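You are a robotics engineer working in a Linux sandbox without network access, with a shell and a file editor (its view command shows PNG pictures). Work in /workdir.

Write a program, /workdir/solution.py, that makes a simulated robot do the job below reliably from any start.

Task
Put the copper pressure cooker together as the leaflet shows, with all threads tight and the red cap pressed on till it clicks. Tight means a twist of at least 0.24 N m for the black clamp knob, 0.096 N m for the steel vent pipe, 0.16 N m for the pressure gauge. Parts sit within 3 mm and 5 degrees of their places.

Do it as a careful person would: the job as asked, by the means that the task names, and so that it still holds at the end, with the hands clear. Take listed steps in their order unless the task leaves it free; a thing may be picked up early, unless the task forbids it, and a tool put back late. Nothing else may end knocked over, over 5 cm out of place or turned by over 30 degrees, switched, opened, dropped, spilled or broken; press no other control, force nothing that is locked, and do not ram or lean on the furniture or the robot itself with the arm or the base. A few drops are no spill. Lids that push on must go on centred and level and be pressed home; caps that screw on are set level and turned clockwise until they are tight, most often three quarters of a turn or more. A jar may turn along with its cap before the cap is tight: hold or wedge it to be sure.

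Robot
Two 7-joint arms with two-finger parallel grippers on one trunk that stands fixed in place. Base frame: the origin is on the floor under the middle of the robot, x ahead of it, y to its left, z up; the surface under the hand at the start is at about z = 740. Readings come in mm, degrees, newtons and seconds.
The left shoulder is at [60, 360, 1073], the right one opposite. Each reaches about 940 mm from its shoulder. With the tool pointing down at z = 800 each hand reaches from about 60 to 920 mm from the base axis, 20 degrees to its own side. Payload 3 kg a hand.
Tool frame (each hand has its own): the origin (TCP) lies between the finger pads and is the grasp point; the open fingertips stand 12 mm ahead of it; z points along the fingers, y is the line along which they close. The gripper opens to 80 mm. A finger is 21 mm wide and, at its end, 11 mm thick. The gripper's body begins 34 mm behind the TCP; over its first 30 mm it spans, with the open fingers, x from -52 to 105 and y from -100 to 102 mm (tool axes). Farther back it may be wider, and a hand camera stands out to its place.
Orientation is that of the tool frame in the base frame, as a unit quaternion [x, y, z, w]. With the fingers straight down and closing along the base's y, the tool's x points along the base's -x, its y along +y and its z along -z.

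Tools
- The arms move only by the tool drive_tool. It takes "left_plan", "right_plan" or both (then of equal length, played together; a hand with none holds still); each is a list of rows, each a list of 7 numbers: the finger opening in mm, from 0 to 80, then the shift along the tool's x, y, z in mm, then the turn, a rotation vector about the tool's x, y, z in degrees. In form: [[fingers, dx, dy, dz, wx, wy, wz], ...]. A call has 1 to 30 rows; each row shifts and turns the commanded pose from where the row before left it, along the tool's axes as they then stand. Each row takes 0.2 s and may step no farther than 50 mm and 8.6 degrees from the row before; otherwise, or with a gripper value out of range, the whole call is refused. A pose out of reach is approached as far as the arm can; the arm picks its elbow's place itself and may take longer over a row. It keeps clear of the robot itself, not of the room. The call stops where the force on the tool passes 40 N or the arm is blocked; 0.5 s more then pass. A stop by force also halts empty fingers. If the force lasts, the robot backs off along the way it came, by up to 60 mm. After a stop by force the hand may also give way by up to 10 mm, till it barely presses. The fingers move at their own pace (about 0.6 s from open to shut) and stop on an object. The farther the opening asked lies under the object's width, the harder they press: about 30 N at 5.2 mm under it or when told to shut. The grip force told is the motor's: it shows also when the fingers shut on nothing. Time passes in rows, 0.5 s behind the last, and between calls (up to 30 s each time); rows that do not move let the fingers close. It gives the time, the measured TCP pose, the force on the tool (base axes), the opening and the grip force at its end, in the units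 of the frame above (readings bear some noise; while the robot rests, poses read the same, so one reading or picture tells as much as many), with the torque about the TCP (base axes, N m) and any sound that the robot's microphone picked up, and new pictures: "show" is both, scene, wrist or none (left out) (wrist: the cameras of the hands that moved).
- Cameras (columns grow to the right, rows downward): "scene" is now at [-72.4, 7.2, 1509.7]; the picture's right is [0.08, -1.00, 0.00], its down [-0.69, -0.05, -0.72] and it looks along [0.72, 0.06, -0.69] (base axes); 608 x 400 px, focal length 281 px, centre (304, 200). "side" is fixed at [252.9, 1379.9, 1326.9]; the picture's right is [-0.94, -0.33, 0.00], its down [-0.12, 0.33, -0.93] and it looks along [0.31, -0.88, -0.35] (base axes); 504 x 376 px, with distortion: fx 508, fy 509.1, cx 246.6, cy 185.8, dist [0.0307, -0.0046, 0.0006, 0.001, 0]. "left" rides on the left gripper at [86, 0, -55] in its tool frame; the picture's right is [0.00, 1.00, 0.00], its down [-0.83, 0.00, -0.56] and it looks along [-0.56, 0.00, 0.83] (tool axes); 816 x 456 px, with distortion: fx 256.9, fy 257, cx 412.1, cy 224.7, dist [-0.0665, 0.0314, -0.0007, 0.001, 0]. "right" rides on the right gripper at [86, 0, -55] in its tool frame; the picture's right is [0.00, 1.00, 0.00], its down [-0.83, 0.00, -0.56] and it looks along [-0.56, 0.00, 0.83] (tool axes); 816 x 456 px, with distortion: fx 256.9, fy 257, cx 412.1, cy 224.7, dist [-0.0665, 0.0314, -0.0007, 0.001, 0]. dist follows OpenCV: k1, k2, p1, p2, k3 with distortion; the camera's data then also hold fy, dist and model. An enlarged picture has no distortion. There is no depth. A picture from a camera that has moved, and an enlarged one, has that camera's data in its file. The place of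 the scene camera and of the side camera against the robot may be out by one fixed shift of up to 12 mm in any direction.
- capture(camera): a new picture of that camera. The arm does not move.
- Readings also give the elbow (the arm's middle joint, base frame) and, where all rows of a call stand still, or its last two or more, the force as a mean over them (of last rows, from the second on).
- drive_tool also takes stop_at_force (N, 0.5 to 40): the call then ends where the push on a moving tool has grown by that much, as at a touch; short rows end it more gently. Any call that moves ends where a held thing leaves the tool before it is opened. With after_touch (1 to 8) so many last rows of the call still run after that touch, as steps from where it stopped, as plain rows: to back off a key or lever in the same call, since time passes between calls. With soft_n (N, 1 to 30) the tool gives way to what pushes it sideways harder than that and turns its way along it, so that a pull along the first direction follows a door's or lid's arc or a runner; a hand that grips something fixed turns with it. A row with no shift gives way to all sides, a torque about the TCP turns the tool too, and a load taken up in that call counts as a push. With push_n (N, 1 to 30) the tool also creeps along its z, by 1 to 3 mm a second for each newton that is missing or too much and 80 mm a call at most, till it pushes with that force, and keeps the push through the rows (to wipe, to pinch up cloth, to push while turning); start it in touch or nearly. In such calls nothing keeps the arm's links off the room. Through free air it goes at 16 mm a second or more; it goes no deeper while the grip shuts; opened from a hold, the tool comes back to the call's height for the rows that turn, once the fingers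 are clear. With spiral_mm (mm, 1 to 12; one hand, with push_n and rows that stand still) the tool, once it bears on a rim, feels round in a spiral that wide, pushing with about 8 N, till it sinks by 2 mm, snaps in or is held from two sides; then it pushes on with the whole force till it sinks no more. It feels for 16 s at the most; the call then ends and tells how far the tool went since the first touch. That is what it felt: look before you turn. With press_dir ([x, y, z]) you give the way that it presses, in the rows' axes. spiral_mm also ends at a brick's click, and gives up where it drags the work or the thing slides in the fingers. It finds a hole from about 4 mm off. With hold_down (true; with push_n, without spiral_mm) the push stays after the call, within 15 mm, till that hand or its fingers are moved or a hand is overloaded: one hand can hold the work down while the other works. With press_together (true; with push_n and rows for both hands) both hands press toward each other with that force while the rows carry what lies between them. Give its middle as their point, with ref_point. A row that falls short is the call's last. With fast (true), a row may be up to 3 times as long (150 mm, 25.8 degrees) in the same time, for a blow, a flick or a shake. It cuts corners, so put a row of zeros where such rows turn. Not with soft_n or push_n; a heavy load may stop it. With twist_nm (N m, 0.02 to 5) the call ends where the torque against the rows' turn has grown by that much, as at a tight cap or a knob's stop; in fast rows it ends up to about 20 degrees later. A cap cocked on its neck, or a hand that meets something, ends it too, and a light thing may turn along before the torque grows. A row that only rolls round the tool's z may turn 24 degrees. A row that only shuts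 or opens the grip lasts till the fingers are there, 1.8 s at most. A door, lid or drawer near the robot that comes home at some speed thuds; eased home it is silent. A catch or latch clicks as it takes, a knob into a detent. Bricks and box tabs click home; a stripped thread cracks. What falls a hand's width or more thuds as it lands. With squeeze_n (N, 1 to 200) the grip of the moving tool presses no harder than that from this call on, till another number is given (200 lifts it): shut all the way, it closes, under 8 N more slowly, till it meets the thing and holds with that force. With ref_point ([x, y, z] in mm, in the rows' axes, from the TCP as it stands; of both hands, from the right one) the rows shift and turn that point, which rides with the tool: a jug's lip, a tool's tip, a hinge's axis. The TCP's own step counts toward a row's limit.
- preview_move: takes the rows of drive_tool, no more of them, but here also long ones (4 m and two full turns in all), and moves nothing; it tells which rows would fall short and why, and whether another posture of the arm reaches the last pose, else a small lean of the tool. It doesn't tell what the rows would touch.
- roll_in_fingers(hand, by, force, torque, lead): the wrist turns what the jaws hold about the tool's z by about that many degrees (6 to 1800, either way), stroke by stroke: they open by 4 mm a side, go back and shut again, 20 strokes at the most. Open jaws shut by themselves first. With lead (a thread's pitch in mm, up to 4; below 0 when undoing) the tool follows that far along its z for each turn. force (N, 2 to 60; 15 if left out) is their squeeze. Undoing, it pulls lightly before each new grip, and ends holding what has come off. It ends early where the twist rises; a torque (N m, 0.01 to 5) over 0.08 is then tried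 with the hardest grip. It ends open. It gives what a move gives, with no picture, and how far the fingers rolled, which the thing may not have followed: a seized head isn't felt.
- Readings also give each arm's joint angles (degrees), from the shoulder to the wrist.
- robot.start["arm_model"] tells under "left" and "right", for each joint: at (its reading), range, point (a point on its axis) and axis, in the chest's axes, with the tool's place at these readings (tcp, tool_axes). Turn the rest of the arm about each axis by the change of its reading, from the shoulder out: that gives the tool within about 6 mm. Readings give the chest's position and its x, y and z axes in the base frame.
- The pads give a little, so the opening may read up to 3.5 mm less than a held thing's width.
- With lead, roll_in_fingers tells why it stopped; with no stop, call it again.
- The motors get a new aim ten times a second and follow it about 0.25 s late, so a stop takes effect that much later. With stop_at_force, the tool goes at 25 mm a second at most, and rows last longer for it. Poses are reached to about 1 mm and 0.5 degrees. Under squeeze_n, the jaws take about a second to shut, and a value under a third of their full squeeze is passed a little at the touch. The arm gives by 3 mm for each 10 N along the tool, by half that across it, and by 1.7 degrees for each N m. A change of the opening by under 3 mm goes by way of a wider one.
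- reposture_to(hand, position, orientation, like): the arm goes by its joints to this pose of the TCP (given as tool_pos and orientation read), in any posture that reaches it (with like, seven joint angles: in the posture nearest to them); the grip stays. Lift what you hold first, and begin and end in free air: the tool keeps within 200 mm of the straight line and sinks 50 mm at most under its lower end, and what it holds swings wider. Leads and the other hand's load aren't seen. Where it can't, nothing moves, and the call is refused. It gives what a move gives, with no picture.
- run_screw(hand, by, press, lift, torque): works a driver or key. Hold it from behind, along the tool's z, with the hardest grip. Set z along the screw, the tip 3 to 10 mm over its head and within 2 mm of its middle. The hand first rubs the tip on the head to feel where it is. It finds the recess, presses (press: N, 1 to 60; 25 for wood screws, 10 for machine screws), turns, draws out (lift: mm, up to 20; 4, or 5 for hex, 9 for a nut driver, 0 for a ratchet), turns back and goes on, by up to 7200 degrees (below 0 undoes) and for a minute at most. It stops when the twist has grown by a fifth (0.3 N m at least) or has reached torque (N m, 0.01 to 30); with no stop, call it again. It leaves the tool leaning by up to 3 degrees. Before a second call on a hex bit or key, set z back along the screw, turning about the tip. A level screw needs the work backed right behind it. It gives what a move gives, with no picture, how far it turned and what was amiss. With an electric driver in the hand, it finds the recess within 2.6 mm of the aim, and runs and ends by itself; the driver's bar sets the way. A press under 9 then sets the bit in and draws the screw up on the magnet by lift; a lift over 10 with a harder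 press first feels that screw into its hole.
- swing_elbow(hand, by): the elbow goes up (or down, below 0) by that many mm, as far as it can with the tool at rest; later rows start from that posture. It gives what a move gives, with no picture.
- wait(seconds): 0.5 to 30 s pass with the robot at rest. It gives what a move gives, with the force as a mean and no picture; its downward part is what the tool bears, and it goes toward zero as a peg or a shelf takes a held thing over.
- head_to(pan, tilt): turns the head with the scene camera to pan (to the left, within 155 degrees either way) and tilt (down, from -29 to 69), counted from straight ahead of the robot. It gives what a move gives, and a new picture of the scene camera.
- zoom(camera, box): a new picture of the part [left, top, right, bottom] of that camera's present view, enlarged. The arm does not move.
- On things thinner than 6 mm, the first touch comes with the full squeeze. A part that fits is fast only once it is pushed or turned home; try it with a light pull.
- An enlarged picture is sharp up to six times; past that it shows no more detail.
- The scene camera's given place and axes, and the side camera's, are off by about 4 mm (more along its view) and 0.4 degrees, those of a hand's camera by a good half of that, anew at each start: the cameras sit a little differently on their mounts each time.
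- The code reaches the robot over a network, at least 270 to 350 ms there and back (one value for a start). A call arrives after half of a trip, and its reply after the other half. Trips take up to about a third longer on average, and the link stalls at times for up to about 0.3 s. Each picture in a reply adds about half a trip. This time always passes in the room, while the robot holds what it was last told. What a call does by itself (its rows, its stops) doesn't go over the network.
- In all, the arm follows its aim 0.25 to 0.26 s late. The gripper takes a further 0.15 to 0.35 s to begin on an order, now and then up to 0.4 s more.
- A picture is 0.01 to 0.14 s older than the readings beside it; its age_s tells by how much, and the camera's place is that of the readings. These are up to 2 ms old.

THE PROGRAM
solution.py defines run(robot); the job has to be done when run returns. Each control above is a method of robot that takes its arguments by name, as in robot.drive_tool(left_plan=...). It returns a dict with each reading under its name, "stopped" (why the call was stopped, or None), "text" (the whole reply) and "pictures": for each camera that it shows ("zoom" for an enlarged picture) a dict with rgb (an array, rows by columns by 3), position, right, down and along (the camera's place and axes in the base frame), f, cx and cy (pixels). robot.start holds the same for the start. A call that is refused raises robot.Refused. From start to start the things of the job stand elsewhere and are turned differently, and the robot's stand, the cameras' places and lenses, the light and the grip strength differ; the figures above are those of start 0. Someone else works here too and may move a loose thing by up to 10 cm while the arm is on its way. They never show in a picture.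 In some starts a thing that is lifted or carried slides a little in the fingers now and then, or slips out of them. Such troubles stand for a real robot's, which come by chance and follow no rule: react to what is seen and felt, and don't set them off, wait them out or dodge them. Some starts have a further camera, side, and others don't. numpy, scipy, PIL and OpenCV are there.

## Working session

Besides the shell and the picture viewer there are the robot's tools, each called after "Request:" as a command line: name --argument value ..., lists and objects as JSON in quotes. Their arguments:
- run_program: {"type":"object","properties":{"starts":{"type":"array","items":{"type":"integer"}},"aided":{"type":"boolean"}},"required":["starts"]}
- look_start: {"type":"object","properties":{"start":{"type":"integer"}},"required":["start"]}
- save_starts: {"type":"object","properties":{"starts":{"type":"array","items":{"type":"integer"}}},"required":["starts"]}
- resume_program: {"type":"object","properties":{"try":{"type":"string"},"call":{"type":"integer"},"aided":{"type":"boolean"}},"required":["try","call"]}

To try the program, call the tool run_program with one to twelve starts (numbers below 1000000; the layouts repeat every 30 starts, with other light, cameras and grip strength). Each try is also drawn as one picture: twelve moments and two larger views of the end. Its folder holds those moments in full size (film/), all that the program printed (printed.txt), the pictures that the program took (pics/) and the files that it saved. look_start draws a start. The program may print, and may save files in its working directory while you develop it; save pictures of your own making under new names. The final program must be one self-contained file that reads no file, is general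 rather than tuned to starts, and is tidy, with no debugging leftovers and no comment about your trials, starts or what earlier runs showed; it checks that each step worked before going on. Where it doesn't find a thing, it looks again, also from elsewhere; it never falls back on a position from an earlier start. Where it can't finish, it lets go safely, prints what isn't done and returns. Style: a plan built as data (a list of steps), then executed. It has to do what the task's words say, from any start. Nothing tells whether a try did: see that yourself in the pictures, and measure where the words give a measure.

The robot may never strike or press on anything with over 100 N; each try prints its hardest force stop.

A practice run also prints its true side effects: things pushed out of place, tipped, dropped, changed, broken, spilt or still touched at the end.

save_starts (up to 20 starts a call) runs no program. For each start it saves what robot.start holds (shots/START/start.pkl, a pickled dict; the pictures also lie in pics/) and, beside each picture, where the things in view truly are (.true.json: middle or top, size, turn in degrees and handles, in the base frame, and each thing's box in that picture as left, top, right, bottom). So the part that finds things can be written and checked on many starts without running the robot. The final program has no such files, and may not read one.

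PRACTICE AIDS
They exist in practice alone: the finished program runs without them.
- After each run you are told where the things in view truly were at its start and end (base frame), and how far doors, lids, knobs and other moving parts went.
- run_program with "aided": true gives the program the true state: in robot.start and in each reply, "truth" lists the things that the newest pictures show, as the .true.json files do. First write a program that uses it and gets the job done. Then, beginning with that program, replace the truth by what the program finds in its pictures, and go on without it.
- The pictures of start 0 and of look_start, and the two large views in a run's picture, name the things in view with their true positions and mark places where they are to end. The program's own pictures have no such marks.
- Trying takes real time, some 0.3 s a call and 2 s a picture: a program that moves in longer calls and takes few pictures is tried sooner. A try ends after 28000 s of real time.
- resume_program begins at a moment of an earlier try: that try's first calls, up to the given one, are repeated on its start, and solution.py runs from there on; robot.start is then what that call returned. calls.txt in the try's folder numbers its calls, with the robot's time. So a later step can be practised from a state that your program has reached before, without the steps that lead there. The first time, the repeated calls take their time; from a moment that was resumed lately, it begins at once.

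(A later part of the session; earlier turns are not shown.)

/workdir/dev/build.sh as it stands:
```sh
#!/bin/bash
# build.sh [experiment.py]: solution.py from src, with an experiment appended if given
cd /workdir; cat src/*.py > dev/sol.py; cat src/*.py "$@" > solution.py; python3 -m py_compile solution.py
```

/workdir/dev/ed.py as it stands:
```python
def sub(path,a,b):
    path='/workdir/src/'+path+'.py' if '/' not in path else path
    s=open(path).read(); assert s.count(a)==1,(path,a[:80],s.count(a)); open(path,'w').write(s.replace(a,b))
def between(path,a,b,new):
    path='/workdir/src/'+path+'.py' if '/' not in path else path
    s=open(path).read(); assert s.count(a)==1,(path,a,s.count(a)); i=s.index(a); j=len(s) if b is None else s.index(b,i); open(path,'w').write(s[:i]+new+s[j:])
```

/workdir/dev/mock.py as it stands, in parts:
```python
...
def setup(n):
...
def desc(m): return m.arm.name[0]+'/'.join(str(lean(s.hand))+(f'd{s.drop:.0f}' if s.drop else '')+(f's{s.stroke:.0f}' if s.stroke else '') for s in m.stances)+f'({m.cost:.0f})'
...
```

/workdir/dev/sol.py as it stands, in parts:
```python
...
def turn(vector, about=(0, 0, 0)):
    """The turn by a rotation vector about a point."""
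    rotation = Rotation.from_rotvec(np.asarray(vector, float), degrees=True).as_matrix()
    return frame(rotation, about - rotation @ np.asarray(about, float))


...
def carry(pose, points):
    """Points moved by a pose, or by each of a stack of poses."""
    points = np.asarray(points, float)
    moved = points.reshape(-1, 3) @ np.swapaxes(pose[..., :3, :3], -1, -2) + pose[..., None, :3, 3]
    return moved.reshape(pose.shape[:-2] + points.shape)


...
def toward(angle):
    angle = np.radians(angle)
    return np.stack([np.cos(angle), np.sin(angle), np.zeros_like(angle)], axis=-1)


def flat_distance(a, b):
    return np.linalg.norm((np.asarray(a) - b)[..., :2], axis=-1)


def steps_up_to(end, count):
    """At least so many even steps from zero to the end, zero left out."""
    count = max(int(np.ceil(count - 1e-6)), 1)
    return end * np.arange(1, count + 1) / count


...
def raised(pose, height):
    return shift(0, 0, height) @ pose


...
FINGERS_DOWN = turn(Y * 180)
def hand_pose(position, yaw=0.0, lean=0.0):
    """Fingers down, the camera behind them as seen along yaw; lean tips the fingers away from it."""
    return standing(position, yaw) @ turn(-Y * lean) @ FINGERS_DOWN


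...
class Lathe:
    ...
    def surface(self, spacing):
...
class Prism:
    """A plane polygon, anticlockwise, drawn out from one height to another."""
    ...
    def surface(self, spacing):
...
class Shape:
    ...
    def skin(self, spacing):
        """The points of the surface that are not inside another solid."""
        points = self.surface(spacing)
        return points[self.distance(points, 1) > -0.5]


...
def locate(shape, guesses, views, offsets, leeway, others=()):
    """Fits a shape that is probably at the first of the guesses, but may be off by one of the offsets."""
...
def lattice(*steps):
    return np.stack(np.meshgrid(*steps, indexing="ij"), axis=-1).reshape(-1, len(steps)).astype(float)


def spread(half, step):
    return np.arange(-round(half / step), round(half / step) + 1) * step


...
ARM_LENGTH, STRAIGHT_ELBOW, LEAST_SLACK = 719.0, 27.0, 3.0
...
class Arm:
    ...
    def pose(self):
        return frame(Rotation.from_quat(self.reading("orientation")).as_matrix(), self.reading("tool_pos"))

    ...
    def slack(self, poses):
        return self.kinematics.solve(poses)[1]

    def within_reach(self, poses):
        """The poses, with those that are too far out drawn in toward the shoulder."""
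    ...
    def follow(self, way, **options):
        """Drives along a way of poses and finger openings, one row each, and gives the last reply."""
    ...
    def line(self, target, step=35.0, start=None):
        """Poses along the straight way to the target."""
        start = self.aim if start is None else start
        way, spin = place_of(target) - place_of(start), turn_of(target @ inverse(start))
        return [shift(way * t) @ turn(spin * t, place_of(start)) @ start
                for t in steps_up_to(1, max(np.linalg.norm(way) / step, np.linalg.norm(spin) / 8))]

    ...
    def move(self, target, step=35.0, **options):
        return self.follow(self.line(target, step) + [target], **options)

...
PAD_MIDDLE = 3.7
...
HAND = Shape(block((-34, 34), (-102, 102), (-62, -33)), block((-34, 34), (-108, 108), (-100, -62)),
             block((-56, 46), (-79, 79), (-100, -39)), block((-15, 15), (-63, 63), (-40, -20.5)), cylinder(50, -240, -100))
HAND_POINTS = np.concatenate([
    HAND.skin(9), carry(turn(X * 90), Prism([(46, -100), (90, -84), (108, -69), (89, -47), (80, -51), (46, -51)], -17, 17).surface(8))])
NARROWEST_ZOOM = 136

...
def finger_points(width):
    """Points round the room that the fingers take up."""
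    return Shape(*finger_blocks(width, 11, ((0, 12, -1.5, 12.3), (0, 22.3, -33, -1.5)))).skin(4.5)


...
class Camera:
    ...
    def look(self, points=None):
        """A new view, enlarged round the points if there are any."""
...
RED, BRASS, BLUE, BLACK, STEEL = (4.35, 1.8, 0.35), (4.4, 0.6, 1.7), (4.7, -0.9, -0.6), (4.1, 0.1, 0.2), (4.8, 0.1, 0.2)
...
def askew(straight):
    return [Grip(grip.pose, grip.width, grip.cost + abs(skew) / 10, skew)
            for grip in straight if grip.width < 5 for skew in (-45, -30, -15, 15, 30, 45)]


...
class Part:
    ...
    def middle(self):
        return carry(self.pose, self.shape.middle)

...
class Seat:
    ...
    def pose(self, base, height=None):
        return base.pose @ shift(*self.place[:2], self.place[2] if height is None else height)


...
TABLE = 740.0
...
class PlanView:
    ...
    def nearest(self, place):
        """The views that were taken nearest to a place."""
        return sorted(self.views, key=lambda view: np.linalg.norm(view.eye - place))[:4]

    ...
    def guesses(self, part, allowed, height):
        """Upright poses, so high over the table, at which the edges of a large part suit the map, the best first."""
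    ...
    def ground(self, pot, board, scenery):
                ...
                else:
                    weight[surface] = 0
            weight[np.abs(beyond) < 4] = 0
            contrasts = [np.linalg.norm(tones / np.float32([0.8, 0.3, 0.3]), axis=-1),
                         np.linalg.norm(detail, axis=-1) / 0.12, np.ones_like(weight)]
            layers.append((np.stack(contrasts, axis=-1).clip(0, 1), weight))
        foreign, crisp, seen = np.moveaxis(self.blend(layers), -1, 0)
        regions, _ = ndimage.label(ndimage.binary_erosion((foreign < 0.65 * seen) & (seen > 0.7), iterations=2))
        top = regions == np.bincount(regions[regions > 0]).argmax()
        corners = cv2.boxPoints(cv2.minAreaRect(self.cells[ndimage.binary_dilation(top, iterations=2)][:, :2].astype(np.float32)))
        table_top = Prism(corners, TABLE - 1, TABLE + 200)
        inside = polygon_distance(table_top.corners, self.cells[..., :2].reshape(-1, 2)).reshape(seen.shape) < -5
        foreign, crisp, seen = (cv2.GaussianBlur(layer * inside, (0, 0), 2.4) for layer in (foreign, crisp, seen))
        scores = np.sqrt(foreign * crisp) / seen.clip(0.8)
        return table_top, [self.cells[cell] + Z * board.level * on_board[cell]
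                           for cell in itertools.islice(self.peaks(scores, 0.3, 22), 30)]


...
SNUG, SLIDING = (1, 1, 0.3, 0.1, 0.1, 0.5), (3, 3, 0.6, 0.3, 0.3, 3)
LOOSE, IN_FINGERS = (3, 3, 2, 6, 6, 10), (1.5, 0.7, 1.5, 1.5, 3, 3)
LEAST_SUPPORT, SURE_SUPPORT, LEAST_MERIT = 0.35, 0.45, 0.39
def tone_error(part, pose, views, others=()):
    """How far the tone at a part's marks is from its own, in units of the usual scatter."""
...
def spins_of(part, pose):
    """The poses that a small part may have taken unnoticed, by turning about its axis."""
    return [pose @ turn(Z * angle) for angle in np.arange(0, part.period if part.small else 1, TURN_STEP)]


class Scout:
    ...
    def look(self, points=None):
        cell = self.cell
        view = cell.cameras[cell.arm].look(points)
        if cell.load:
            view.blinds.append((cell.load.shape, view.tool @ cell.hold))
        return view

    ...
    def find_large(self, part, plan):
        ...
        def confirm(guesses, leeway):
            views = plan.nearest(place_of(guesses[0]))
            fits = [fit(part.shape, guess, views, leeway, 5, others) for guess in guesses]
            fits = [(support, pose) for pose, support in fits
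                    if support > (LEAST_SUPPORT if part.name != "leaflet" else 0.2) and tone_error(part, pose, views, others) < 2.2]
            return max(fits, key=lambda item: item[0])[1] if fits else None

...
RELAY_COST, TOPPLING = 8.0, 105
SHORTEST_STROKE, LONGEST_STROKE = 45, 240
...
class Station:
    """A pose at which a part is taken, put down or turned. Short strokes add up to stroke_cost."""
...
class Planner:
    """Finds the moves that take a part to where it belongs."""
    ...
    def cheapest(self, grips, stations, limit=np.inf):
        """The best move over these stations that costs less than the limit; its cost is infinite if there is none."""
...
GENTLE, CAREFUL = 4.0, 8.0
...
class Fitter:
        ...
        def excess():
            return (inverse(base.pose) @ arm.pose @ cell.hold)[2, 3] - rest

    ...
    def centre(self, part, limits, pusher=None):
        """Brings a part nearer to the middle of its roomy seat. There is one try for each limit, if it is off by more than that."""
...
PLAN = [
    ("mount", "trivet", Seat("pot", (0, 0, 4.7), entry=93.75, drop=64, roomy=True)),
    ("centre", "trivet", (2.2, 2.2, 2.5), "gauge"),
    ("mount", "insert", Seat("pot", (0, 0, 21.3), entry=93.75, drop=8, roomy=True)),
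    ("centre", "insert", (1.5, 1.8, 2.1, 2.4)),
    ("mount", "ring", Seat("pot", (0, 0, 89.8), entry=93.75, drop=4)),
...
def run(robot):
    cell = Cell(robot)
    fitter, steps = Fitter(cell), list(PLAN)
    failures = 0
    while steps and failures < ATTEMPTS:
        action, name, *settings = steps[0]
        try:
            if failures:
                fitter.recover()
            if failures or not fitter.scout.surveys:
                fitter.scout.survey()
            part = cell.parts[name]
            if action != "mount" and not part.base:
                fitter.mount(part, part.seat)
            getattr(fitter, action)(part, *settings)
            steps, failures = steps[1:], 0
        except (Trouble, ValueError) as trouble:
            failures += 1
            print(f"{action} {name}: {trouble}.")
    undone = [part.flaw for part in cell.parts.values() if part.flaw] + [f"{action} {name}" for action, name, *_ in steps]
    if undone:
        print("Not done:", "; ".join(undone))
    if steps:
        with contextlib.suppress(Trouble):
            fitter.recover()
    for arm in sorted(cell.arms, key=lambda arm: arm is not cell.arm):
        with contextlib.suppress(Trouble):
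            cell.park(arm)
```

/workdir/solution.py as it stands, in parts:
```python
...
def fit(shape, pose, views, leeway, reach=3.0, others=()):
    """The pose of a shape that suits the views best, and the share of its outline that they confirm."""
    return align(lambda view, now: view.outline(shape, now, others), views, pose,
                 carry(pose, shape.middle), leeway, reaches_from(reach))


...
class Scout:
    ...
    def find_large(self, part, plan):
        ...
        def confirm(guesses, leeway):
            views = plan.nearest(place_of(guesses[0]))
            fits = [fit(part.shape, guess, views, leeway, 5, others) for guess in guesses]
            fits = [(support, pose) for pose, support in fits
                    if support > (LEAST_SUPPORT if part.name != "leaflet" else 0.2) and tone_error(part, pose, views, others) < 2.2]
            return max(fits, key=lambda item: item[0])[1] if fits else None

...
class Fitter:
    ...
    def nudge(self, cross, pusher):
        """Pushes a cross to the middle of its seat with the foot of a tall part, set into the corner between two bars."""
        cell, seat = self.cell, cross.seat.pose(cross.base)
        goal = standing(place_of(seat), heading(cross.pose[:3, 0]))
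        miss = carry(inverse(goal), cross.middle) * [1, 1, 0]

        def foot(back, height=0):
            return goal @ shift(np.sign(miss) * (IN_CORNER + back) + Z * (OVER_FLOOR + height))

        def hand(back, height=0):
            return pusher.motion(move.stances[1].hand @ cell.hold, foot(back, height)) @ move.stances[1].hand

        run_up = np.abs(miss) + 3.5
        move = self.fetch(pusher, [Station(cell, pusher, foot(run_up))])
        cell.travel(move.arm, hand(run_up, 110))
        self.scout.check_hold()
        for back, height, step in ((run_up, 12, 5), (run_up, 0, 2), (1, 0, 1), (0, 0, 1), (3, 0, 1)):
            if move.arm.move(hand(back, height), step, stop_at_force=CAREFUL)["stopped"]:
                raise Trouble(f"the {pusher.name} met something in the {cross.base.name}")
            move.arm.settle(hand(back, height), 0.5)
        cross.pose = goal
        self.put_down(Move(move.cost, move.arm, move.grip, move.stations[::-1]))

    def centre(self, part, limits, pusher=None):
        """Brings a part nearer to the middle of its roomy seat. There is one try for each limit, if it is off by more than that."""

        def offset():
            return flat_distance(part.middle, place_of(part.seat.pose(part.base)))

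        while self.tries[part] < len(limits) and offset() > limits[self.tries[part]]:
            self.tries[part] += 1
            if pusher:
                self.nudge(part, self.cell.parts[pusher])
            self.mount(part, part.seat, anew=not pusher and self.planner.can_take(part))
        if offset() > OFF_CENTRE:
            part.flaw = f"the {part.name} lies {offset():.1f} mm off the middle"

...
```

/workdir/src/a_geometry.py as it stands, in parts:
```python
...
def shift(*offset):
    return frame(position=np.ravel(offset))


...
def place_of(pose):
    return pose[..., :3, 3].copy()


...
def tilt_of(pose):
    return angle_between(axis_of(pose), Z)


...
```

```bash
cd /workdir; for s in 6 12 2 0; do echo == $s; sed -n '/FORCED/,$p' runs/045_start$s/log.txt | grep -v "large\|track gauge" | cut -c1-200; done
```

```text
== 6
FORCED OFF [-3.1  3.3  0. ] False
[297s c115 cpu154]   track pot [775.2 110.2 739.7] T0.2 y-89.8 d[-0.  0.  0.] r[0. 0. 0.] s0.65
[297s c115 cpu156]   track trivet [776.1 109.8 745.5] T0.4 y-90.5 d[-0.  0.  0.] r[-0.  0. -0.] s0.80
[297s c115 cpu156]   INSPECTED trivet [ 0.8 -0.5  1.1] [0.2 0.6 0.7]  TRUE trivet [776.0, 110.0, 753.0] y-91.0 T0 err[ 0.1 -0.2  0.2]  TRUE pot [776.0, 110.0, 800.0] y-90.0 T0 err[-0.6  0.2 -0.4]
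[297s c115 cpu156] CENTRE trivet
[297s c115 cpu156] NUDGE [776.1 109.8 745.5] T0.4 y-90.5
[297s c115 cpu163]   TROUBLE no hand can move the gauge from where it is
[297s c115 cpu163]   TROUBLE no hand can move the gauge from where it is
[297s c115 cpu163] RECOVER 
[358s c143 cpu172]   id [630.  -20.  747.6] gauge [628.6 -14.6 748.6] T0.0 y-0.0 mid [628.6 -14.6 771.6] s0.71 tone 0.4  TRUE gauge [629.0, -15.0, 771.0] y-90.0 T0 err[-0.4  0.4  0.6]
[358s c143 cpu172] CENTRE trivet
[367s c145 cpu172] mem 277 ELBOW (479.3, 74, [-26.4, 41.8, 1.5, 108.3]) (398.7, 20, [7.3, -27.0, -21.2, 152.4])
== 12
FORCED OFF [2.7 6.7 0. ] True
[267s c92 cpu152]    ! drive_tool ['heard: thud']
[269s c93 cpu152]   TROUBLE forced slip
[269s c93 cpu152] RECOVER 
[323s c120 cpu168]   fallen trivet [741.6 152.3 749.7] T2.2 y-15.8  TRUE trivet [742.0, 152.0, 756.0] y-106.0 T3 err[-0.5  0.   1.4]
[323s c120 cpu174] MOUNT trivet
[359s c128 cpu180]   track pot [740.  145.9 739.8] T0.3 y-90.0 d[-0.  -0.   0.1] r[ 0.  0. -0.] s0.61
[359s c128 cpu181]   track trivet [741.9 152.2 748.8] T2.7 y-15.8 d[-0.  0.  0.] r[-0.  0. -0.] s0.75
[359s c128 cpu186] CENTRE trivet
[359s c128 cpu186] NUDGE [742.  152.2 748.8] T2.8 y-15.8
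[359s c128 cpu193]   TROUBLE no hand can move the gauge from where it is
[359s c128 cpu193]   TROUBLE no hand can move the gauge from where it is
[359s c128 cpu193] RECOVER 
[430s c159 cpu203]   id [600.   17.5 747.6] gauge [593.1  20.6 748.1] T0.0 y-0.0 mid [593.1  20.6 771.1] s0.64 tone 0.2  TRUE gauge [593.0, 21.0, 771.0] y-90.0 T0 err[ 0.1 -0.4  0.1]
[430s c159 cpu203] CENTRE trivet
[430s c159 cpu203] NUDGE [741.8 151.9 748.8] T2.8 y-15.8
[430s c159 cpu210]   TROUBLE no hand can move the gauge from where it is
[430s c159 cpu210]   TROUBLE no hand can move the gauge from where it is
[430s c159 cpu210] RECOVER 
[495s c188 cpu218]   id [600.   22.5 747.6] gauge [593.2  20.5 748.3] T0.0 y-0.0 mid [593.2  20.5 771.3] s0.77 tone 0.4  TRUE gauge [593.0, 21.0, 771.0] y-90.0 T0 err[ 0.2 -0.5  0.3]
[495s c188 cpu218] CENTRE trivet
[495s c188 cpu218] NUDGE [742.  151.8 748.8] T2.8 y-15.9
[495s c188 cpu225]   TROUBLE no hand can move the gauge from where it is
[495s c188 cpu225]   TROUBLE no hand can move the gauge from where it is
[495s c188 cpu225] RECOVER 
[552s c213 cpu234]   id [600.   17.5 747.6] gauge [593.3  20.6 748.2] T0.0 y-0.0 mid [593.3  20.6 771.1] s0.64 tone 0.1  TRUE gauge [593.0, 21.0, 771.0] y-90.0 T0 err[ 0.3 -0.4  0.1]
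[552s c213 cpu234] CENTRE trivet
[561s c215 cpu234] mem 286 ELBOW (431.4, 158, [17.1, -29.8, -30.7, 152.5]) (398.9, 132, [6.8, -27.1, -20.3, 152.6])
== 2
FORCED OFF [ 1.7 -4.   0. ] True
[286s c99 cpu159]    ! drive_tool ['heard: thud']
[288s c100 cpu159]   TROUBLE forced slip
[288s c100 cpu159] RECOVER 
[336s c126 cpu176]   fallen trivet [774.6 -30.2 745.8] T0.2 y-22.0  TRUE trivet [775.0, -30.0, 753.0] y-112.0 T0 err[-0.4 -0.2  0.5]
[336s c126 cpu181] MOUNT trivet
[365s c132 cpu187]   track pot [774.9 -31.3 739.8] T0.3 y-90.1 d[-0. -0.  0.] r[-0.  0.  0.] s0.62
[365s c132 cpu188]   track trivet [775.  -30.4 745.1] T0.1 y-22.0 d[ 0.  -0.  -0.1] r[0. 0. 0.] s0.79
[365s c132 cpu192] CENTRE trivet
[365s c132 cpu192] NUDGE [774.9 -30.4 745.2] T0.1 y-22.0
[365s c132 cpu195]   move gauge r0/0(3) w37.9 at [767.1 -11.9 754.9]
[392s c140 cpu196]   lower 12.0 touch=False F[ 0.7 -0.1  0. ] [ 629.5 -156.8  796.8]
[398s c144 cpu196]   hold gauge  d[ 0.3  0.1 -0.3] r[-0.1 -0.2 -0. ] s0.73 w36.3
[403s c147 cpu197]   hold gauge  d[-0.1  0.   0.1] r[0.1 0.  0. ] s0.79 w36.3
[426s c157 cpu197]   hold gauge  d[0.  0.1 3.9] r[-0.4  0.1 -0. ] s0.76 w36.2
[431s c159 cpu197]   lower 18.0 touch=True F[ 0.3  1.  -1.1] load [ 629.1 -156.   748.2] T0.2 y0.3
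[443s c166 cpu201]   id [ 629. -156.  740.] gauge [ 629.  -156.3  748.4] T0.0 y0.0 mid [ 629.  -156.3  771.4] s0.71 tone 0.1  TRUE gauge [629.0, -156.0, 771.0] y-91.0 T0 err[ 0.  -0.3  0.4]
[443s c166 cpu201] MOUNT trivet
[457s c173 cpu203]   track pot [775.1 -31.5 739.8] T0.3 y-90.0 d[-0. -0.  0.] r[-0.  0. -0.] s0.66
[457s c173 cpu204]   track trivet [775.  -30.1 745.3] T0.4 y-22.0 d[-0. -0.  0.] r[ 0.1 -0.   0. ] s0.81
[469s c175 cpu207] mem 285 ELBOW (473.1, 70, [-24.8, 56.5, 14.0, 82.6]) (401.7, 175, [8.3, -27.3, -21.9, 152.4])
== 0
FORCED OFF [4.1 1.1 0. ] False
[278s c104 cpu155]   track pot [739.6 145.5 739.6] T0.3 y-90.2 d[ 0. -0. -0.] r[-0.  0.  0.] s0.63
[278s c104 cpu156]   track trivet [738.6 146.3 745.1] T0.4 y-0.1 d[-0.  0. -0.] r[ 0.  -0.1  0. ] s0.69
[278s c104 cpu156]   INSPECTED trivet [-1.1  0.7  0.8] [-0.3  0.4 -0.1]  TRUE trivet [739.0, 146.0, 753.0] y-90.0 T0 err[-0.4  0.2 -0.2]  TRUE pot [740.0, 146.0, 800.0] y-90.0 T0 err[-0.1 -0.5 -0.4]
[278s c104 cpu156] CENTRE trivet
[278s c104 cpu156] NUDGE [738.6 146.3 745.1] T0.3 y-0.1
[278s c104 cpu158]   move gauge l0/0(2) w37.9 at [724.4 160.5 754.8]
[299s c110 cpu159]   lower 12.0 touch=False F[-0.4  0.2  0.5] [593.6  19.9 795.8]
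[307s c116 cpu159]   hold gauge  d[-0.3 -0.2  0.1] r[-0.1 -0.  -0. ] s0.71 w36.5
[311s c118 cpu159]   hold gauge  d[-0.1 -0.   0. ] r[-0.1 -0.2 -0. ] s0.77 w36.5
[337s c131 cpu160]   hold gauge  d[ 0.1  0.  -0. ] r[0.1 0.2 0. ] s0.72 w36.5
[343s c133 cpu160]   lower 18.0 touch=True F[-1.2  0.1  0.7] load [594.6  20.  748.2] T0.0 y0.2
[354s c139 cpu163]   id [594.6  20.  740. ] gauge [594.4  20.3 748.5] T0.0 y-0.0 mid [594.4  20.3 771.4] s0.69 tone 0.1  TRUE gauge [595.0, 20.0, 771.0] y-90.0 T0 err[-0.6  0.3  0.4]
[354s c139 cpu163] MOUNT trivet
[365s c145 cpu165]   track pot [740.2 146.  739.4] T0.2 y-89.9 d[-0.  0.  0.] r[ 0.  0. -0.] s0.58
[365s c145 cpu166]   track trivet [738.4 145.6 744.4] T0.2 y-0.2 d[-0.1 -0.  -0. ] r[-0.1  0.  -0. ] s0.58
[365s c145 cpu167]   INSPECTED trivet [-1.8 -0.3  0.3] [0.3 0.1 0.3]  TRUE trivet [739.0, 146.0, 753.0] y-90.0 T0 err[-0.6 -0.3 -0.9]  TRUE pot [740.0, 146.0, 800.0] y-90.0 T0 err[ 0.3 -0.2 -0.6]
[377s c148 cpu167] mem 284 ELBOW (449.0, 40, [-22.8, 40.5, 10.8, 90.8]) (384.6, 20, [1.9, -26.7, -15.9, 152.8])
```

```bash
cd /workdir/dev && cat > t5.py <<'E'
from mock import *
for n in (0,1,2,6):
    c=setup(n); pl=Planner(c); g=c.parts['gauge']; pot=c.parts['pot']; seat=PLAN[0][2].pose(pot); tr=c.parts['trivet']
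    gr=[x for x in g.grips if tilt_of(x.pose)>160 and x.width>30]
    for back in ((3,3),(5.5,3.5),(9,4)):
        out=[]
        for sx,sy in ((1,1),(1,-1),(-1,1),(-1,-1)):
            tr.pose=seat@shift(sx*(back[0]-3),sy*(back[1]-3),0)
            m=pl.cheapest(gr,[Station(c,g,seat@shift(sx*(10.7+back[0]),sy*(10.7+back[1]),10.5))])
            out.append(desc(m) if m.arm else '-')
        print(n,place_of(pot.pose)[:2],back,out,flush=True)
E
python3 t5.py
```

```text
0 [740. 146.] (3, 3) ['-', 'l0(2)', 'l0(2)', 'l0(2)']
0 [740. 146.] (5.5, 3.5) ['-', 'l0(2)', 'l0(2)', 'l0(2)']
0 [740. 146.] (9, 4) ['-', '-', '-', '-']
1 [740.   4.] (3, 3) ['r0(2)', 'r0(2)', 'l0(2)', 'l0(2)']
1 [740.   4.] (5.5, 3.5) ['r0(2)', 'r0(2)', 'l0(2)', 'l0(2)']
1 [740.   4.] (9, 4) ['-', '-', '-', '-']
2 [776. -31.] (3, 3) ['r0(6)', 'r0(2)', '-', 'r0(3)']
2 [776. -31.] (5.5, 3.5) ['r0(5)', 'r0(2)', '-', 'r0(3)']
2 [776. -31.] (9, 4) ['-', '-', '-', '-']
6 [776. 110.] (3, 3) ['-', 'l0(2)', 'l0(2)', 'l0(2)']
6 [776. 110.] (5.5, 3.5) ['-', 'l0(2)', 'l0(2)', 'l0(2)']
6 [776. 110.] (9, 4) ['-', '-', '-', '-']
```

```bash
cd /workdir/dev && cat > /tmp/e.py <<'E'
from ed import *
sub('k_fitter','run_up = np.abs(miss) + 3.5','run_up = np.minimum(np.abs(miss) + 3.5, 5.8)')
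sub('k_fitter','''        """Brings a part nearer to the middle of its roomy seat. There is one try for each limit, if it is off by more than that."""''','''        """Brings a part nearer to the middle of its roomy seat, with one try for each limit that it is still off by."""''')
E
PYTHONPATH=. python3 /tmp/e.py; cd /workdir; dev/build.sh; awk 'length>130{print FILENAME": "FNR": "length}' src/*.py; python3 -m pyflakes solution.py 2>&1 | head; grep -n -i "start[0-9]\|trial\b\|debug\|earlier run\|TODO" solution.py | head; grep -n "print(" solution.py
```

```text
src/c_vision.py: 46: 132
src/d_arm.py: 70: 134
src/d_arm.py: 96: 139
src/d_arm.py: 197: 136
src/e_camera.py: 16: 136
src/f_parts.py: 82: 141
src/f_parts.py: 102: 134
src/f_parts.py: 213: 134
src/g_cell.py: 157: 131
src/i_scout.py: 102: 132
src/i_scout.py: 116: 138
src/i_scout.py: 149: 138
src/i_scout.py: 154: 138
src/i_scout.py: 180: 134
src/i_scout.py: 223: 138
src/j_planner.py: 124: 144
src/j_planner.py: 155: 132
src/k_fitter.py: 140: 131
src/k_fitter.py: 175: 136
src/k_fitter.py: 195: 132
src/k_fitter.py: 373: 136
python3.13: No module named pyflakes
2174:            print(f"{action} {name}: {trouble}.")
2177:        print("Not done:", "; ".join(undone))
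```

```bash
cd /workdir; awk 'length>128{print FILENAME":"FNR":"$0}' src/*.py
```

```text
src/b_solids.py:143:        grid = np.stack(np.meshgrid(*[np.arange(lo + spacing / 2, hi, spacing) for lo, hi in self.box.T[:2]]), -1).reshape(-1, 2)
src/c_vision.py:46:        return np.stack([x * self.focal[0] + self.centre[0], y * self.focal[1] + self.centre[1]], -1).reshape(*points.shape[:-1], 2)
src/d_arm.py:70:        slack[:, 3] = np.minimum(slack[:, 3], ARM_LENGTH * (1 - np.cos(np.radians(joints[:, 3] - STRAIGHT_ELBOW) / 2)) - self.reserve)
src/d_arm.py:96:        self.sounds += [word for line in reply["text"].splitlines() if line.startswith("heard") for word in re.findall("[a-z]+", line)[1:]]
src/d_arm.py:197:                @ turn(Z * (twists[0] + spin * t)) @ FINGERS_DOWN for t in steps_up_to(1, max(np.linalg.norm(way) / step, angle / 7.5))]
src/e_camera.py:16:    HAND.skin(9), carry(turn(X * 90), Prism([(46, -100), (90, -84), (108, -69), (89, -47), (80, -51), (46, -51)], -17, 17).surface(8))])
src/f_parts.py:82:    return [Grip(hand_pose(place, yaw, lean) @ shift(0, 0, -PAD_MIDDLE - shallow), width, cost + rank + min(abs(lean), 90) / 8 + shallow / 4)
src/f_parts.py:102:    Once mounted, it has a seat on another part, its base; it may have been turned down a thread, or have a flaw that can't be mended.
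src/f_parts.py:207:        Part("insert", INSERT, TURN_STEP, grips([(0, 0, 55)], 19.7) + grips([(-3, 0, 55)], 19.7, leans=(35, 45), shallows=(4.5,))
src/f_parts.py:213:        *[Part(name, KNOB, 60, round_grips((16, 13, 9), 35.8), lying=(90, 49), tone=BLACK) for name in ("first knob", "second knob")],
src/g_cell.py:146:        for height, bulk, but in [(0, finger_points(grip.width), [part])] + [(height, points, []) for height in (0, 15, 35, 60)]:
src/g_cell.py:157:        poses = np.array([hand_pose(part.middle + Z * (height + part.shape.size / 10) - toward(yaw) * (20 + 1.5 * lean), yaw, lean)
src/h_plan_view.py:88:        corners = cv2.boxPoints(cv2.minAreaRect(self.cells[ndimage.binary_dilation(top, iterations=2)][:, :2].astype(np.float32)))
src/i_scout.py:102:                    if support > (LEAST_SUPPORT if part.name != "leaflet" else 0.2) and tone_error(part, pose, views, others) < 2.2]
src/i_scout.py:116:                pose = confirm({"lid": [guess, flipped], "pot": [guess if guess[0, 1] > 0 else flipped]}.get(part.name, [guess]), SLIDING)
src/i_scout.py:149:            if part.pose is not None and part.middle[2] < TABLE + 50 and not any(flat_distance(p, part.middle) < 10 for p in places[:10]):
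src/i_scout.py:154:            places += [carry(lid.pose, spot) for spot in lattice(spread(66, 33), spread(66, 33), [18]) if 0 < flat_distance(spot, 0) < 80]
src/i_scout.py:180:            rests = [(0, 0), (180, 0), *itertools.product([25], range(0, 360, 45)), *itertools.product(part.lying, range(0, 360, 20))]
src/i_scout.py:223:        guesses = [turn(Y * angle, Z * PAD_MIDDLE) @ hold for angle in (0, -7, 7, -14, 14, -22, 22) for hold in spins_of(part, cell.hold)]
src/i_scout.py:225:                         for offsets in (np.outer(np.arange(-2, 13), cell.arm.down), lattice(spread(10, 2), [0], spread(10, 2))))
src/j_planner.py:42:                costs = costs + np.where(strokes >= SHORTEST_STROKE, self.stroke_cost * SHORTEST_STROKE / strokes.clip(1), np.inf)
src/j_planner.py:43:            costs = costs + (self.drops * (0.67 + self.drops / 64 + min(flat_distance(place_of(grip.pose), 0), 20) / 20))[:, None]
src/j_planner.py:124:        for grips, tilt in [(part.grips, TOPPLING), (part.grips, 180)] if part.small and tilt_of(part.pose) > 120 else [(askew(part.grips), 0)]:
src/j_planner.py:155:        for offset in sorted((length * toward(way) for length in (35, 55, 75) for way in range(0, 360, 30)), key=gap, reverse=True):
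src/k_fitter.py:140:        """If a part lies close under the cooker: slides the cooker aside, puts the part in the open and slides the cooker back."""
src/k_fitter.py:175:                    views += [self.scout.look(carry(seat.pose(base, seat.entry), lattice(margin, margin, (-15, 3)))), self.scout.look()]
src/k_fitter.py:195:            if excess() < play or arm.move(raised(arm.aim, seat.entry + 45 - rest - excess()), 3, stop_at_force=CAREFUL)["stopped"]:
src/k_fitter.py:200:        """Tells how a part is off its seat, if it is. One that is not yet home may stand as high as that, and a little aslant."""
src/k_fitter.py:367:        """Frees the hand after some trouble, and takes back its load unless that is stuck. The last grip falls out of favour."""
src/k_fitter.py:373:        if part and arm.width > 1.5 and not arm.follow(arm.within_reach(arm.line(raised(arm.aim, 30), 5)), stop_at_force=15)["stopped"]:
```

```bash
cd /workdir/dev && cp sol.py /tmp/sol_prev.py && cat > /tmp/e.py <<'E'
from ed import *
sub('b_solids','''        grid = np.stack(np.meshgrid(*[np.arange(lo + spacing / 2, hi, spacing) for lo, hi in self.box.T[:2]]), -1).reshape(-1, 2)
''','''        ticks = [np.arange(low + spacing / 2, high, spacing) for low, high in self.box.T[:2]]
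        grid = np.stack(np.meshgrid(*ticks), -1).reshape(-1, 2)
''')
sub('c_vision','''        return np.stack([x * self.focal[0] + self.centre[0], y * self.focal[1] + self.centre[1]], -1).reshape(*points.shape[:-1], 2)
''','''        pixels = np.stack([x * self.focal[0] + self.centre[0], y * self.focal[1] + self.centre[1]], -1)
        return pixels.reshape(*points.shape[:-1], 2)
''')
sub('d_arm','''        slack[:, 3] = np.minimum(slack[:, 3], ARM_LENGTH * (1 - np.cos(np.radians(joints[:, 3] - STRAIGHT_ELBOW) / 2)) - self.reserve)
''','''        to_stretch = ARM_LENGTH * (1 - np.cos(np.radians(joints[:, 3] - STRAIGHT_ELBOW) / 2))
        slack[:, 3] = np.minimum(slack[:, 3], to_stretch - self.reserve)
''')
sub('d_arm','''        self.sounds += [word for line in reply["text"].splitlines() if line.startswith("heard") for word in re.findall("[a-z]+", line)[1:]]
''','''        heard = [line for line in reply["text"].splitlines() if line.startswith("heard")]
        self.sounds += [word for line in heard for word in re.findall("[a-z]+", line)[1:]]
''')
sub('d_arm','''                @ turn(Z * (twists[0] + spin * t)) @ FINGERS_DOWN for t in steps_up_to(1, max(np.linalg.norm(way) / step, angle / 7.5))]
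''','''                @ turn(Z * (twists[0] + spin * t)) @ FINGERS_DOWN
                for t in steps_up_to(1, max(np.linalg.norm(way) / step, angle / 7.5))]
''')
sub('e_camera','''HAND_POINTS = np.concatenate([
    HAND.skin(9), carry(turn(X * 90), Prism([(46, -100), (90, -84), (108, -69), (89, -47), (80, -51), (46, -51)], -17, 17).surface(8))])
''','''CAMERA_BRACKET = Prism([(46, -100), (90, -84), (108, -69), (89, -47), (80, -51), (46, -51)], -17, 17)
HAND_POINTS = np.concatenate([HAND.skin(9), carry(turn(X * 90), CAMERA_BRACKET.surface(8))])
''')
sub('f_parts','''shift(0, 0, -PAD_MIDDLE - shallow), width, cost + rank + min(abs(lean), 90) / 8 + shallow / 4)
''','''shift(0, 0, -PAD_MIDDLE - shallow), width,
                 cost + rank + min(abs(lean), 90) / 8 + shallow / 4)
''')
sub('f_parts','''    Once mounted, it has a seat on another part, its base; it may have been turned down a thread, or have a flaw that can't be mended.
    While it is lost, it has no pose but a last one.
''','''    Once mounted, it has a seat on another part, its base; it may have been turned down a thread, or
    have a flaw that can't be mended. While it is lost, it has no pose but a last one.
''')
sub('f_parts','''grips([(0, 0, 55)], 19.7) + grips([(-3, 0, 55)], 19.7, leans=(35, 45), shallows=(4.5,))
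''','''grips([(0, 0, 55)], 19.7)
             + grips([(-3, 0, 55)], 19.7, leans=(35, 45), shallows=(4.5,))
''')
sub('f_parts','''lying=(90, 49), tone=BLACK) for name in''','''lying=(90, 49), tone=BLACK)
          for name in''')
sub('g_cell','''        for height, bulk, but in [(0, finger_points(grip.width), [part])] + [(height, points, []) for height in (0, 15, 35, 60)]:
''','''        coming_down = [(height, points, []) for height in (0, 15, 35, 60)]
        for height, bulk, but in [(0, finger_points(grip.width), [part]), *coming_down]:
''')
sub('g_cell','''        poses = np.array([hand_pose(part.middle + Z * (height + part.shape.size / 10) - toward(yaw) * (20 + 1.5 * lean), yaw, lean)
''','''        top = part.middle + Z * part.shape.size / 10
        poses = np.array([hand_pose(top + Z * height - toward(yaw) * (20 + 1.5 * lean), yaw, lean)
''')
sub('h_plan_view','''        top = regions == np.bincount(regions[regions > 0]).argmax()
        corners = cv2.boxPoints(cv2.minAreaRect(self.cells[ndimage.binary_dilation(top, iterations=2)][:, :2].astype(np.float32)))
''','''        top = ndimage.binary_dilation(regions == np.bincount(regions[regions > 0]).argmax(), iterations=2)
        corners = cv2.boxPoints(cv2.minAreaRect(self.cells[top][:, :2].astype(np.float32)))
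''')
sub('i_scout','''            views = plan.nearest(place_of(guesses[0]))
''','''            views, least = plan.nearest(place_of(guesses[0])), 0.2 if part.name == "leaflet" else LEAST_SUPPORT
''')
sub('i_scout','''            fits = [(support, pose) for pose, support in fits
                    if support > (LEAST_SUPPORT if part.name != "leaflet" else 0.2) and tone_error(part, pose, views, others) < 2.2]
''','''            fits = [(support, pose) for pose, support in fits if support > least and tone_error(part, pose, views, others) < 2.2]
''')
sub('i_scout','''            fits = [(support, pose) for pose, support in fits if support > least and tone_error(part, pose, views, others) < 2.2]
''','''            fits = [(support, pose) for pose, support in fits
                    if support > least and tone_error(part, pose, views, others) < 2.2]
''')
sub('i_scout','''                pose = confirm({"lid": [guess, flipped], "pot": [guess if guess[0, 1] > 0 else flipped]}.get(part.name, [guess]), SLIDING)
''','''                ways_round = {"lid": [guess, flipped], "pot": [guess if guess[0, 1] > 0 else flipped]}
                pose = confirm(ways_round.get(part.name, [guess]), SLIDING)
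''')
sub('i_scout','''            if part.pose is not None and part.middle[2] < TABLE + 50 and not any(flat_distance(p, part.middle) < 10 for p in places[:10]):
''','''            on_table = part.pose is not None and part.middle[2] < TABLE + 50
            if on_table and not any(flat_distance(place, part.middle) < 10 for place in places[:10]):
''')
sub('i_scout','''            places += [carry(lid.pose, spot) for spot in lattice(spread(66, 33), spread(66, 33), [18]) if 0 < flat_distance(spot, 0) < 80]
''','''            spots = lattice(spread(66, 33), spread(66, 33), [18])
            places += [carry(lid.pose, spot) for spot in spots if 0 < flat_distance(spot, 0) < 80]
''')
sub('i_scout','''range(0, 360, 45)), *itertools.product(part.lying''','''range(0, 360, 45)),
                     *itertools.product(part.lying''')
sub('i_scout','''@ hold for angle in (0, -7, 7, -14, 14, -22, 22) for hold in spins_of(part, cell.hold)]
        slid, shifted = (locate(part.shape, guesses, [view], offsets, IN_FINGERS)
                         for offsets in (np.outer(np.arange(-2, 13), cell.arm.down), lattice(spread(10, 2), [0], spread(10, 2))))
''','''@ hold
                   for angle in (0, -7, 7, -14, 14, -22, 22) for hold in spins_of(part, cell.hold)]
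        slid = locate(part.shape, guesses, [view], np.outer(np.arange(-2, 13), cell.arm.down), IN_FINGERS)
        shifted = locate(part.shape, guesses, [view], lattice(spread(10, 2), [0], spread(10, 2)), IN_FINGERS)
''')
sub('j_planner','''                costs = costs + np.where(strokes >= SHORTEST_STROKE, self.stroke_cost * SHORTEST_STROKE / strokes.clip(1), np.inf)
            costs = costs + (self.drops * (0.67 + self.drops / 64 + min(flat_distance(place_of(grip.pose), 0), 20) / 20))[:, None]
''','''                costs += np.where(strokes >= SHORTEST_STROKE, self.stroke_cost * SHORTEST_STROKE / strokes.clip(1), np.inf)
            lopsided = min(flat_distance(place_of(grip.pose), 0), 20) / 20
            costs += (self.drops * (0.67 + self.drops / 64 + lopsided))[:, None]
''')
sub('j_planner','''        for grips, tilt in [(part.grips, TOPPLING), (part.grips, 180)] if part.small and tilt_of(part.pose) > 120 else [(askew(part.grips), 0)]:
''','''        upside_down = part.small and tilt_of(part.pose) > 120
        for grips, tilt in [(part.grips, TOPPLING), (part.grips, 180)] if upside_down else [(askew(part.grips), 0)]:
''')
sub('j_planner','''        for offset in sorted((length * toward(way) for length in (35, 55, 75) for way in range(0, 360, 30)), key=gap, reverse=True):
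''','''        offsets = [length * toward(way) for length in (35, 55, 75) for way in range(0, 360, 30)]
        for offset in sorted(offsets, key=gap, reverse=True):
''')
sub('k_fitter','''"""If a part lies close under the cooker: slides the cooker aside, puts the part in the open and slides the cooker back."""''','''"""If a part lies close under the cooker: slides that aside, puts the part in the open and slides the cooker back."""''')
sub('k_fitter','''                    views += [self.scout.look(carry(seat.pose(base, seat.entry), lattice(margin, margin, (-15, 3)))), self.scout.look()]
''','''                    around = carry(seat.pose(base, seat.entry), lattice(margin, margin, (-15, 3)))
                    views += [self.scout.look(around), self.scout.look()]
''')
sub('k_fitter','''            if excess() < play or arm.move(raised(arm.aim, seat.entry + 45 - rest - excess()), 3, stop_at_force=CAREFUL)["stopped"]:
''','''            back_up = raised(arm.aim, seat.entry + 45 - rest - excess())
            if excess() < play or arm.move(back_up, 3, stop_at_force=CAREFUL)["stopped"]:
''')
sub('k_fitter','''"""Tells how a part is off its seat, if it is. One that is not yet home may stand as high as that, and a little aslant."""''','''"""Tells how a part is off its seat, if it is. One not yet home may stand as high as that, and a little aslant."""''')
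sub('k_fitter','''"""Frees the hand after some trouble, and takes back its load unless that is stuck. The last grip falls out of favour."""''','''"""Frees the hand after some trouble, and takes back its load unless that is stuck. The last grip is liked less."""''')
sub('k_fitter','''        if part and arm.width > 1.5 and not arm.follow(arm.within_reach(arm.line(raised(arm.aim, 30), 5)), stop_at_force=15)["stopped"]:
''','''        upward = arm.within_reach(arm.line(raised(arm.aim, 30), 5))
        if part and arm.width > 1.5 and not arm.follow(upward, stop_at_force=15)["stopped"]:
''')
sub('l_plan','except (Trouble, ValueError) as trouble:','except Exception as trouble:')
E
PYTHONPATH=. python3 /tmp/e.py; cd /workdir; dev/build.sh; awk 'length>128{print FILENAME":"FNR":"length}' src/*.py; diff /tmp/sol_prev.py dev/sol.py | grep -c '^[<>]'; cd dev; timeout 300 python3 mock.py 0; grep -n "confirm(" ../src/i_scout.py
```

```text
93
0 [740. 146.] 128s |tri l0/0d42(61) |ins r35/35(5) >[690. -72.]T0 l0/0(0) |rin l0/0d2(5) |lid r25/25(4) |fir l0/0s165(1) Sl0s240(3) |sec l0/0s165(1) Sl0s240(4) |ven l8/8s120(4) Sl0s105(7) |cap l0/0(1) Pl0(0) |gau l0/0s165(1) Sl0s240(4) |wei l8/8(1)
98:        def confirm(guesses, leeway):
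105:        pose = None if part.pose is None else confirm([part.pose], SLIDING)
117:                pose = confirm(ways_round.get(part.name, [guess]), SLIDING)
```

```bash
cd /workdir/dev && cat > /tmp/e.py <<'E'
from ed import *
sub('i_scout','def confirm(guesses, leeway):','def confirm(guesses):')
sub('i_scout','fits = [fit(part.shape, guess, views, leeway, 5, others) for guess in guesses]','fits = [fit(part.shape, guess, views, SLIDING, 5, others) for guess in guesses]')
sub('i_scout','confirm([part.pose], SLIDING)','confirm([part.pose])')
sub('i_scout','confirm(ways_round.get(part.name, [guess]), SLIDING)','confirm(ways_round.get(part.name, [guess]))')
E
PYTHONPATH=. python3 /tmp/e.py; cd /workdir; dev/build.sh; python3 - <<'E'
import ast,builtins,symtable
src=open('/workdir/solution.py').read(); t=ast.parse(src)
names={n.id for n in ast.walk(t) if isinstance(n,ast.Name) and isinstance(n.ctx,ast.Load)}|{n.attr for n in ast.walk(t) if isinstance(n,ast.Attribute)}
top=[]
for n in t.body:
    if isinstance(n,(ast.FunctionDef,ast.ClassDef)): top.append(n.name)
    if isinstance(n,ast.ClassDef): top+=[m.name for m in n.body if isinstance(m,ast.FunctionDef) and not m.name.startswith('__')]
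    if isinstance(n,ast.Assign): top+=[x.id for tg in n.targets for x in ast.walk(tg) if isinstance(x,ast.Name)]
    if isinstance(n,ast.Import): top+=[(a.asname or a.name) for a in n.names]
    if isinstance(n,ast.ImportFrom): top+=[(a.asname or a.name) for a in n.names]
print('unused',[x for x in top if x not in names])
def walk(s):
    for x in s.get_symbols():
        if x.is_global() and x.is_referenced() and x.get_name() not in top and not hasattr(builtins,x.get_name()): print('undefined',x.get_name(),s.get_name())
    for c in s.get_children(): walk(c)
walk(symtable.symtable(src,'s','exec'))
E
md5sum solution.py; cp solution.py /workdir/dev/final_v1.py
```

```text
unused ['screw', 'press']
undefined x top
undefined at top
undefined z top
8843b505508d22d0c26b0273d3fda668  solution.py
```

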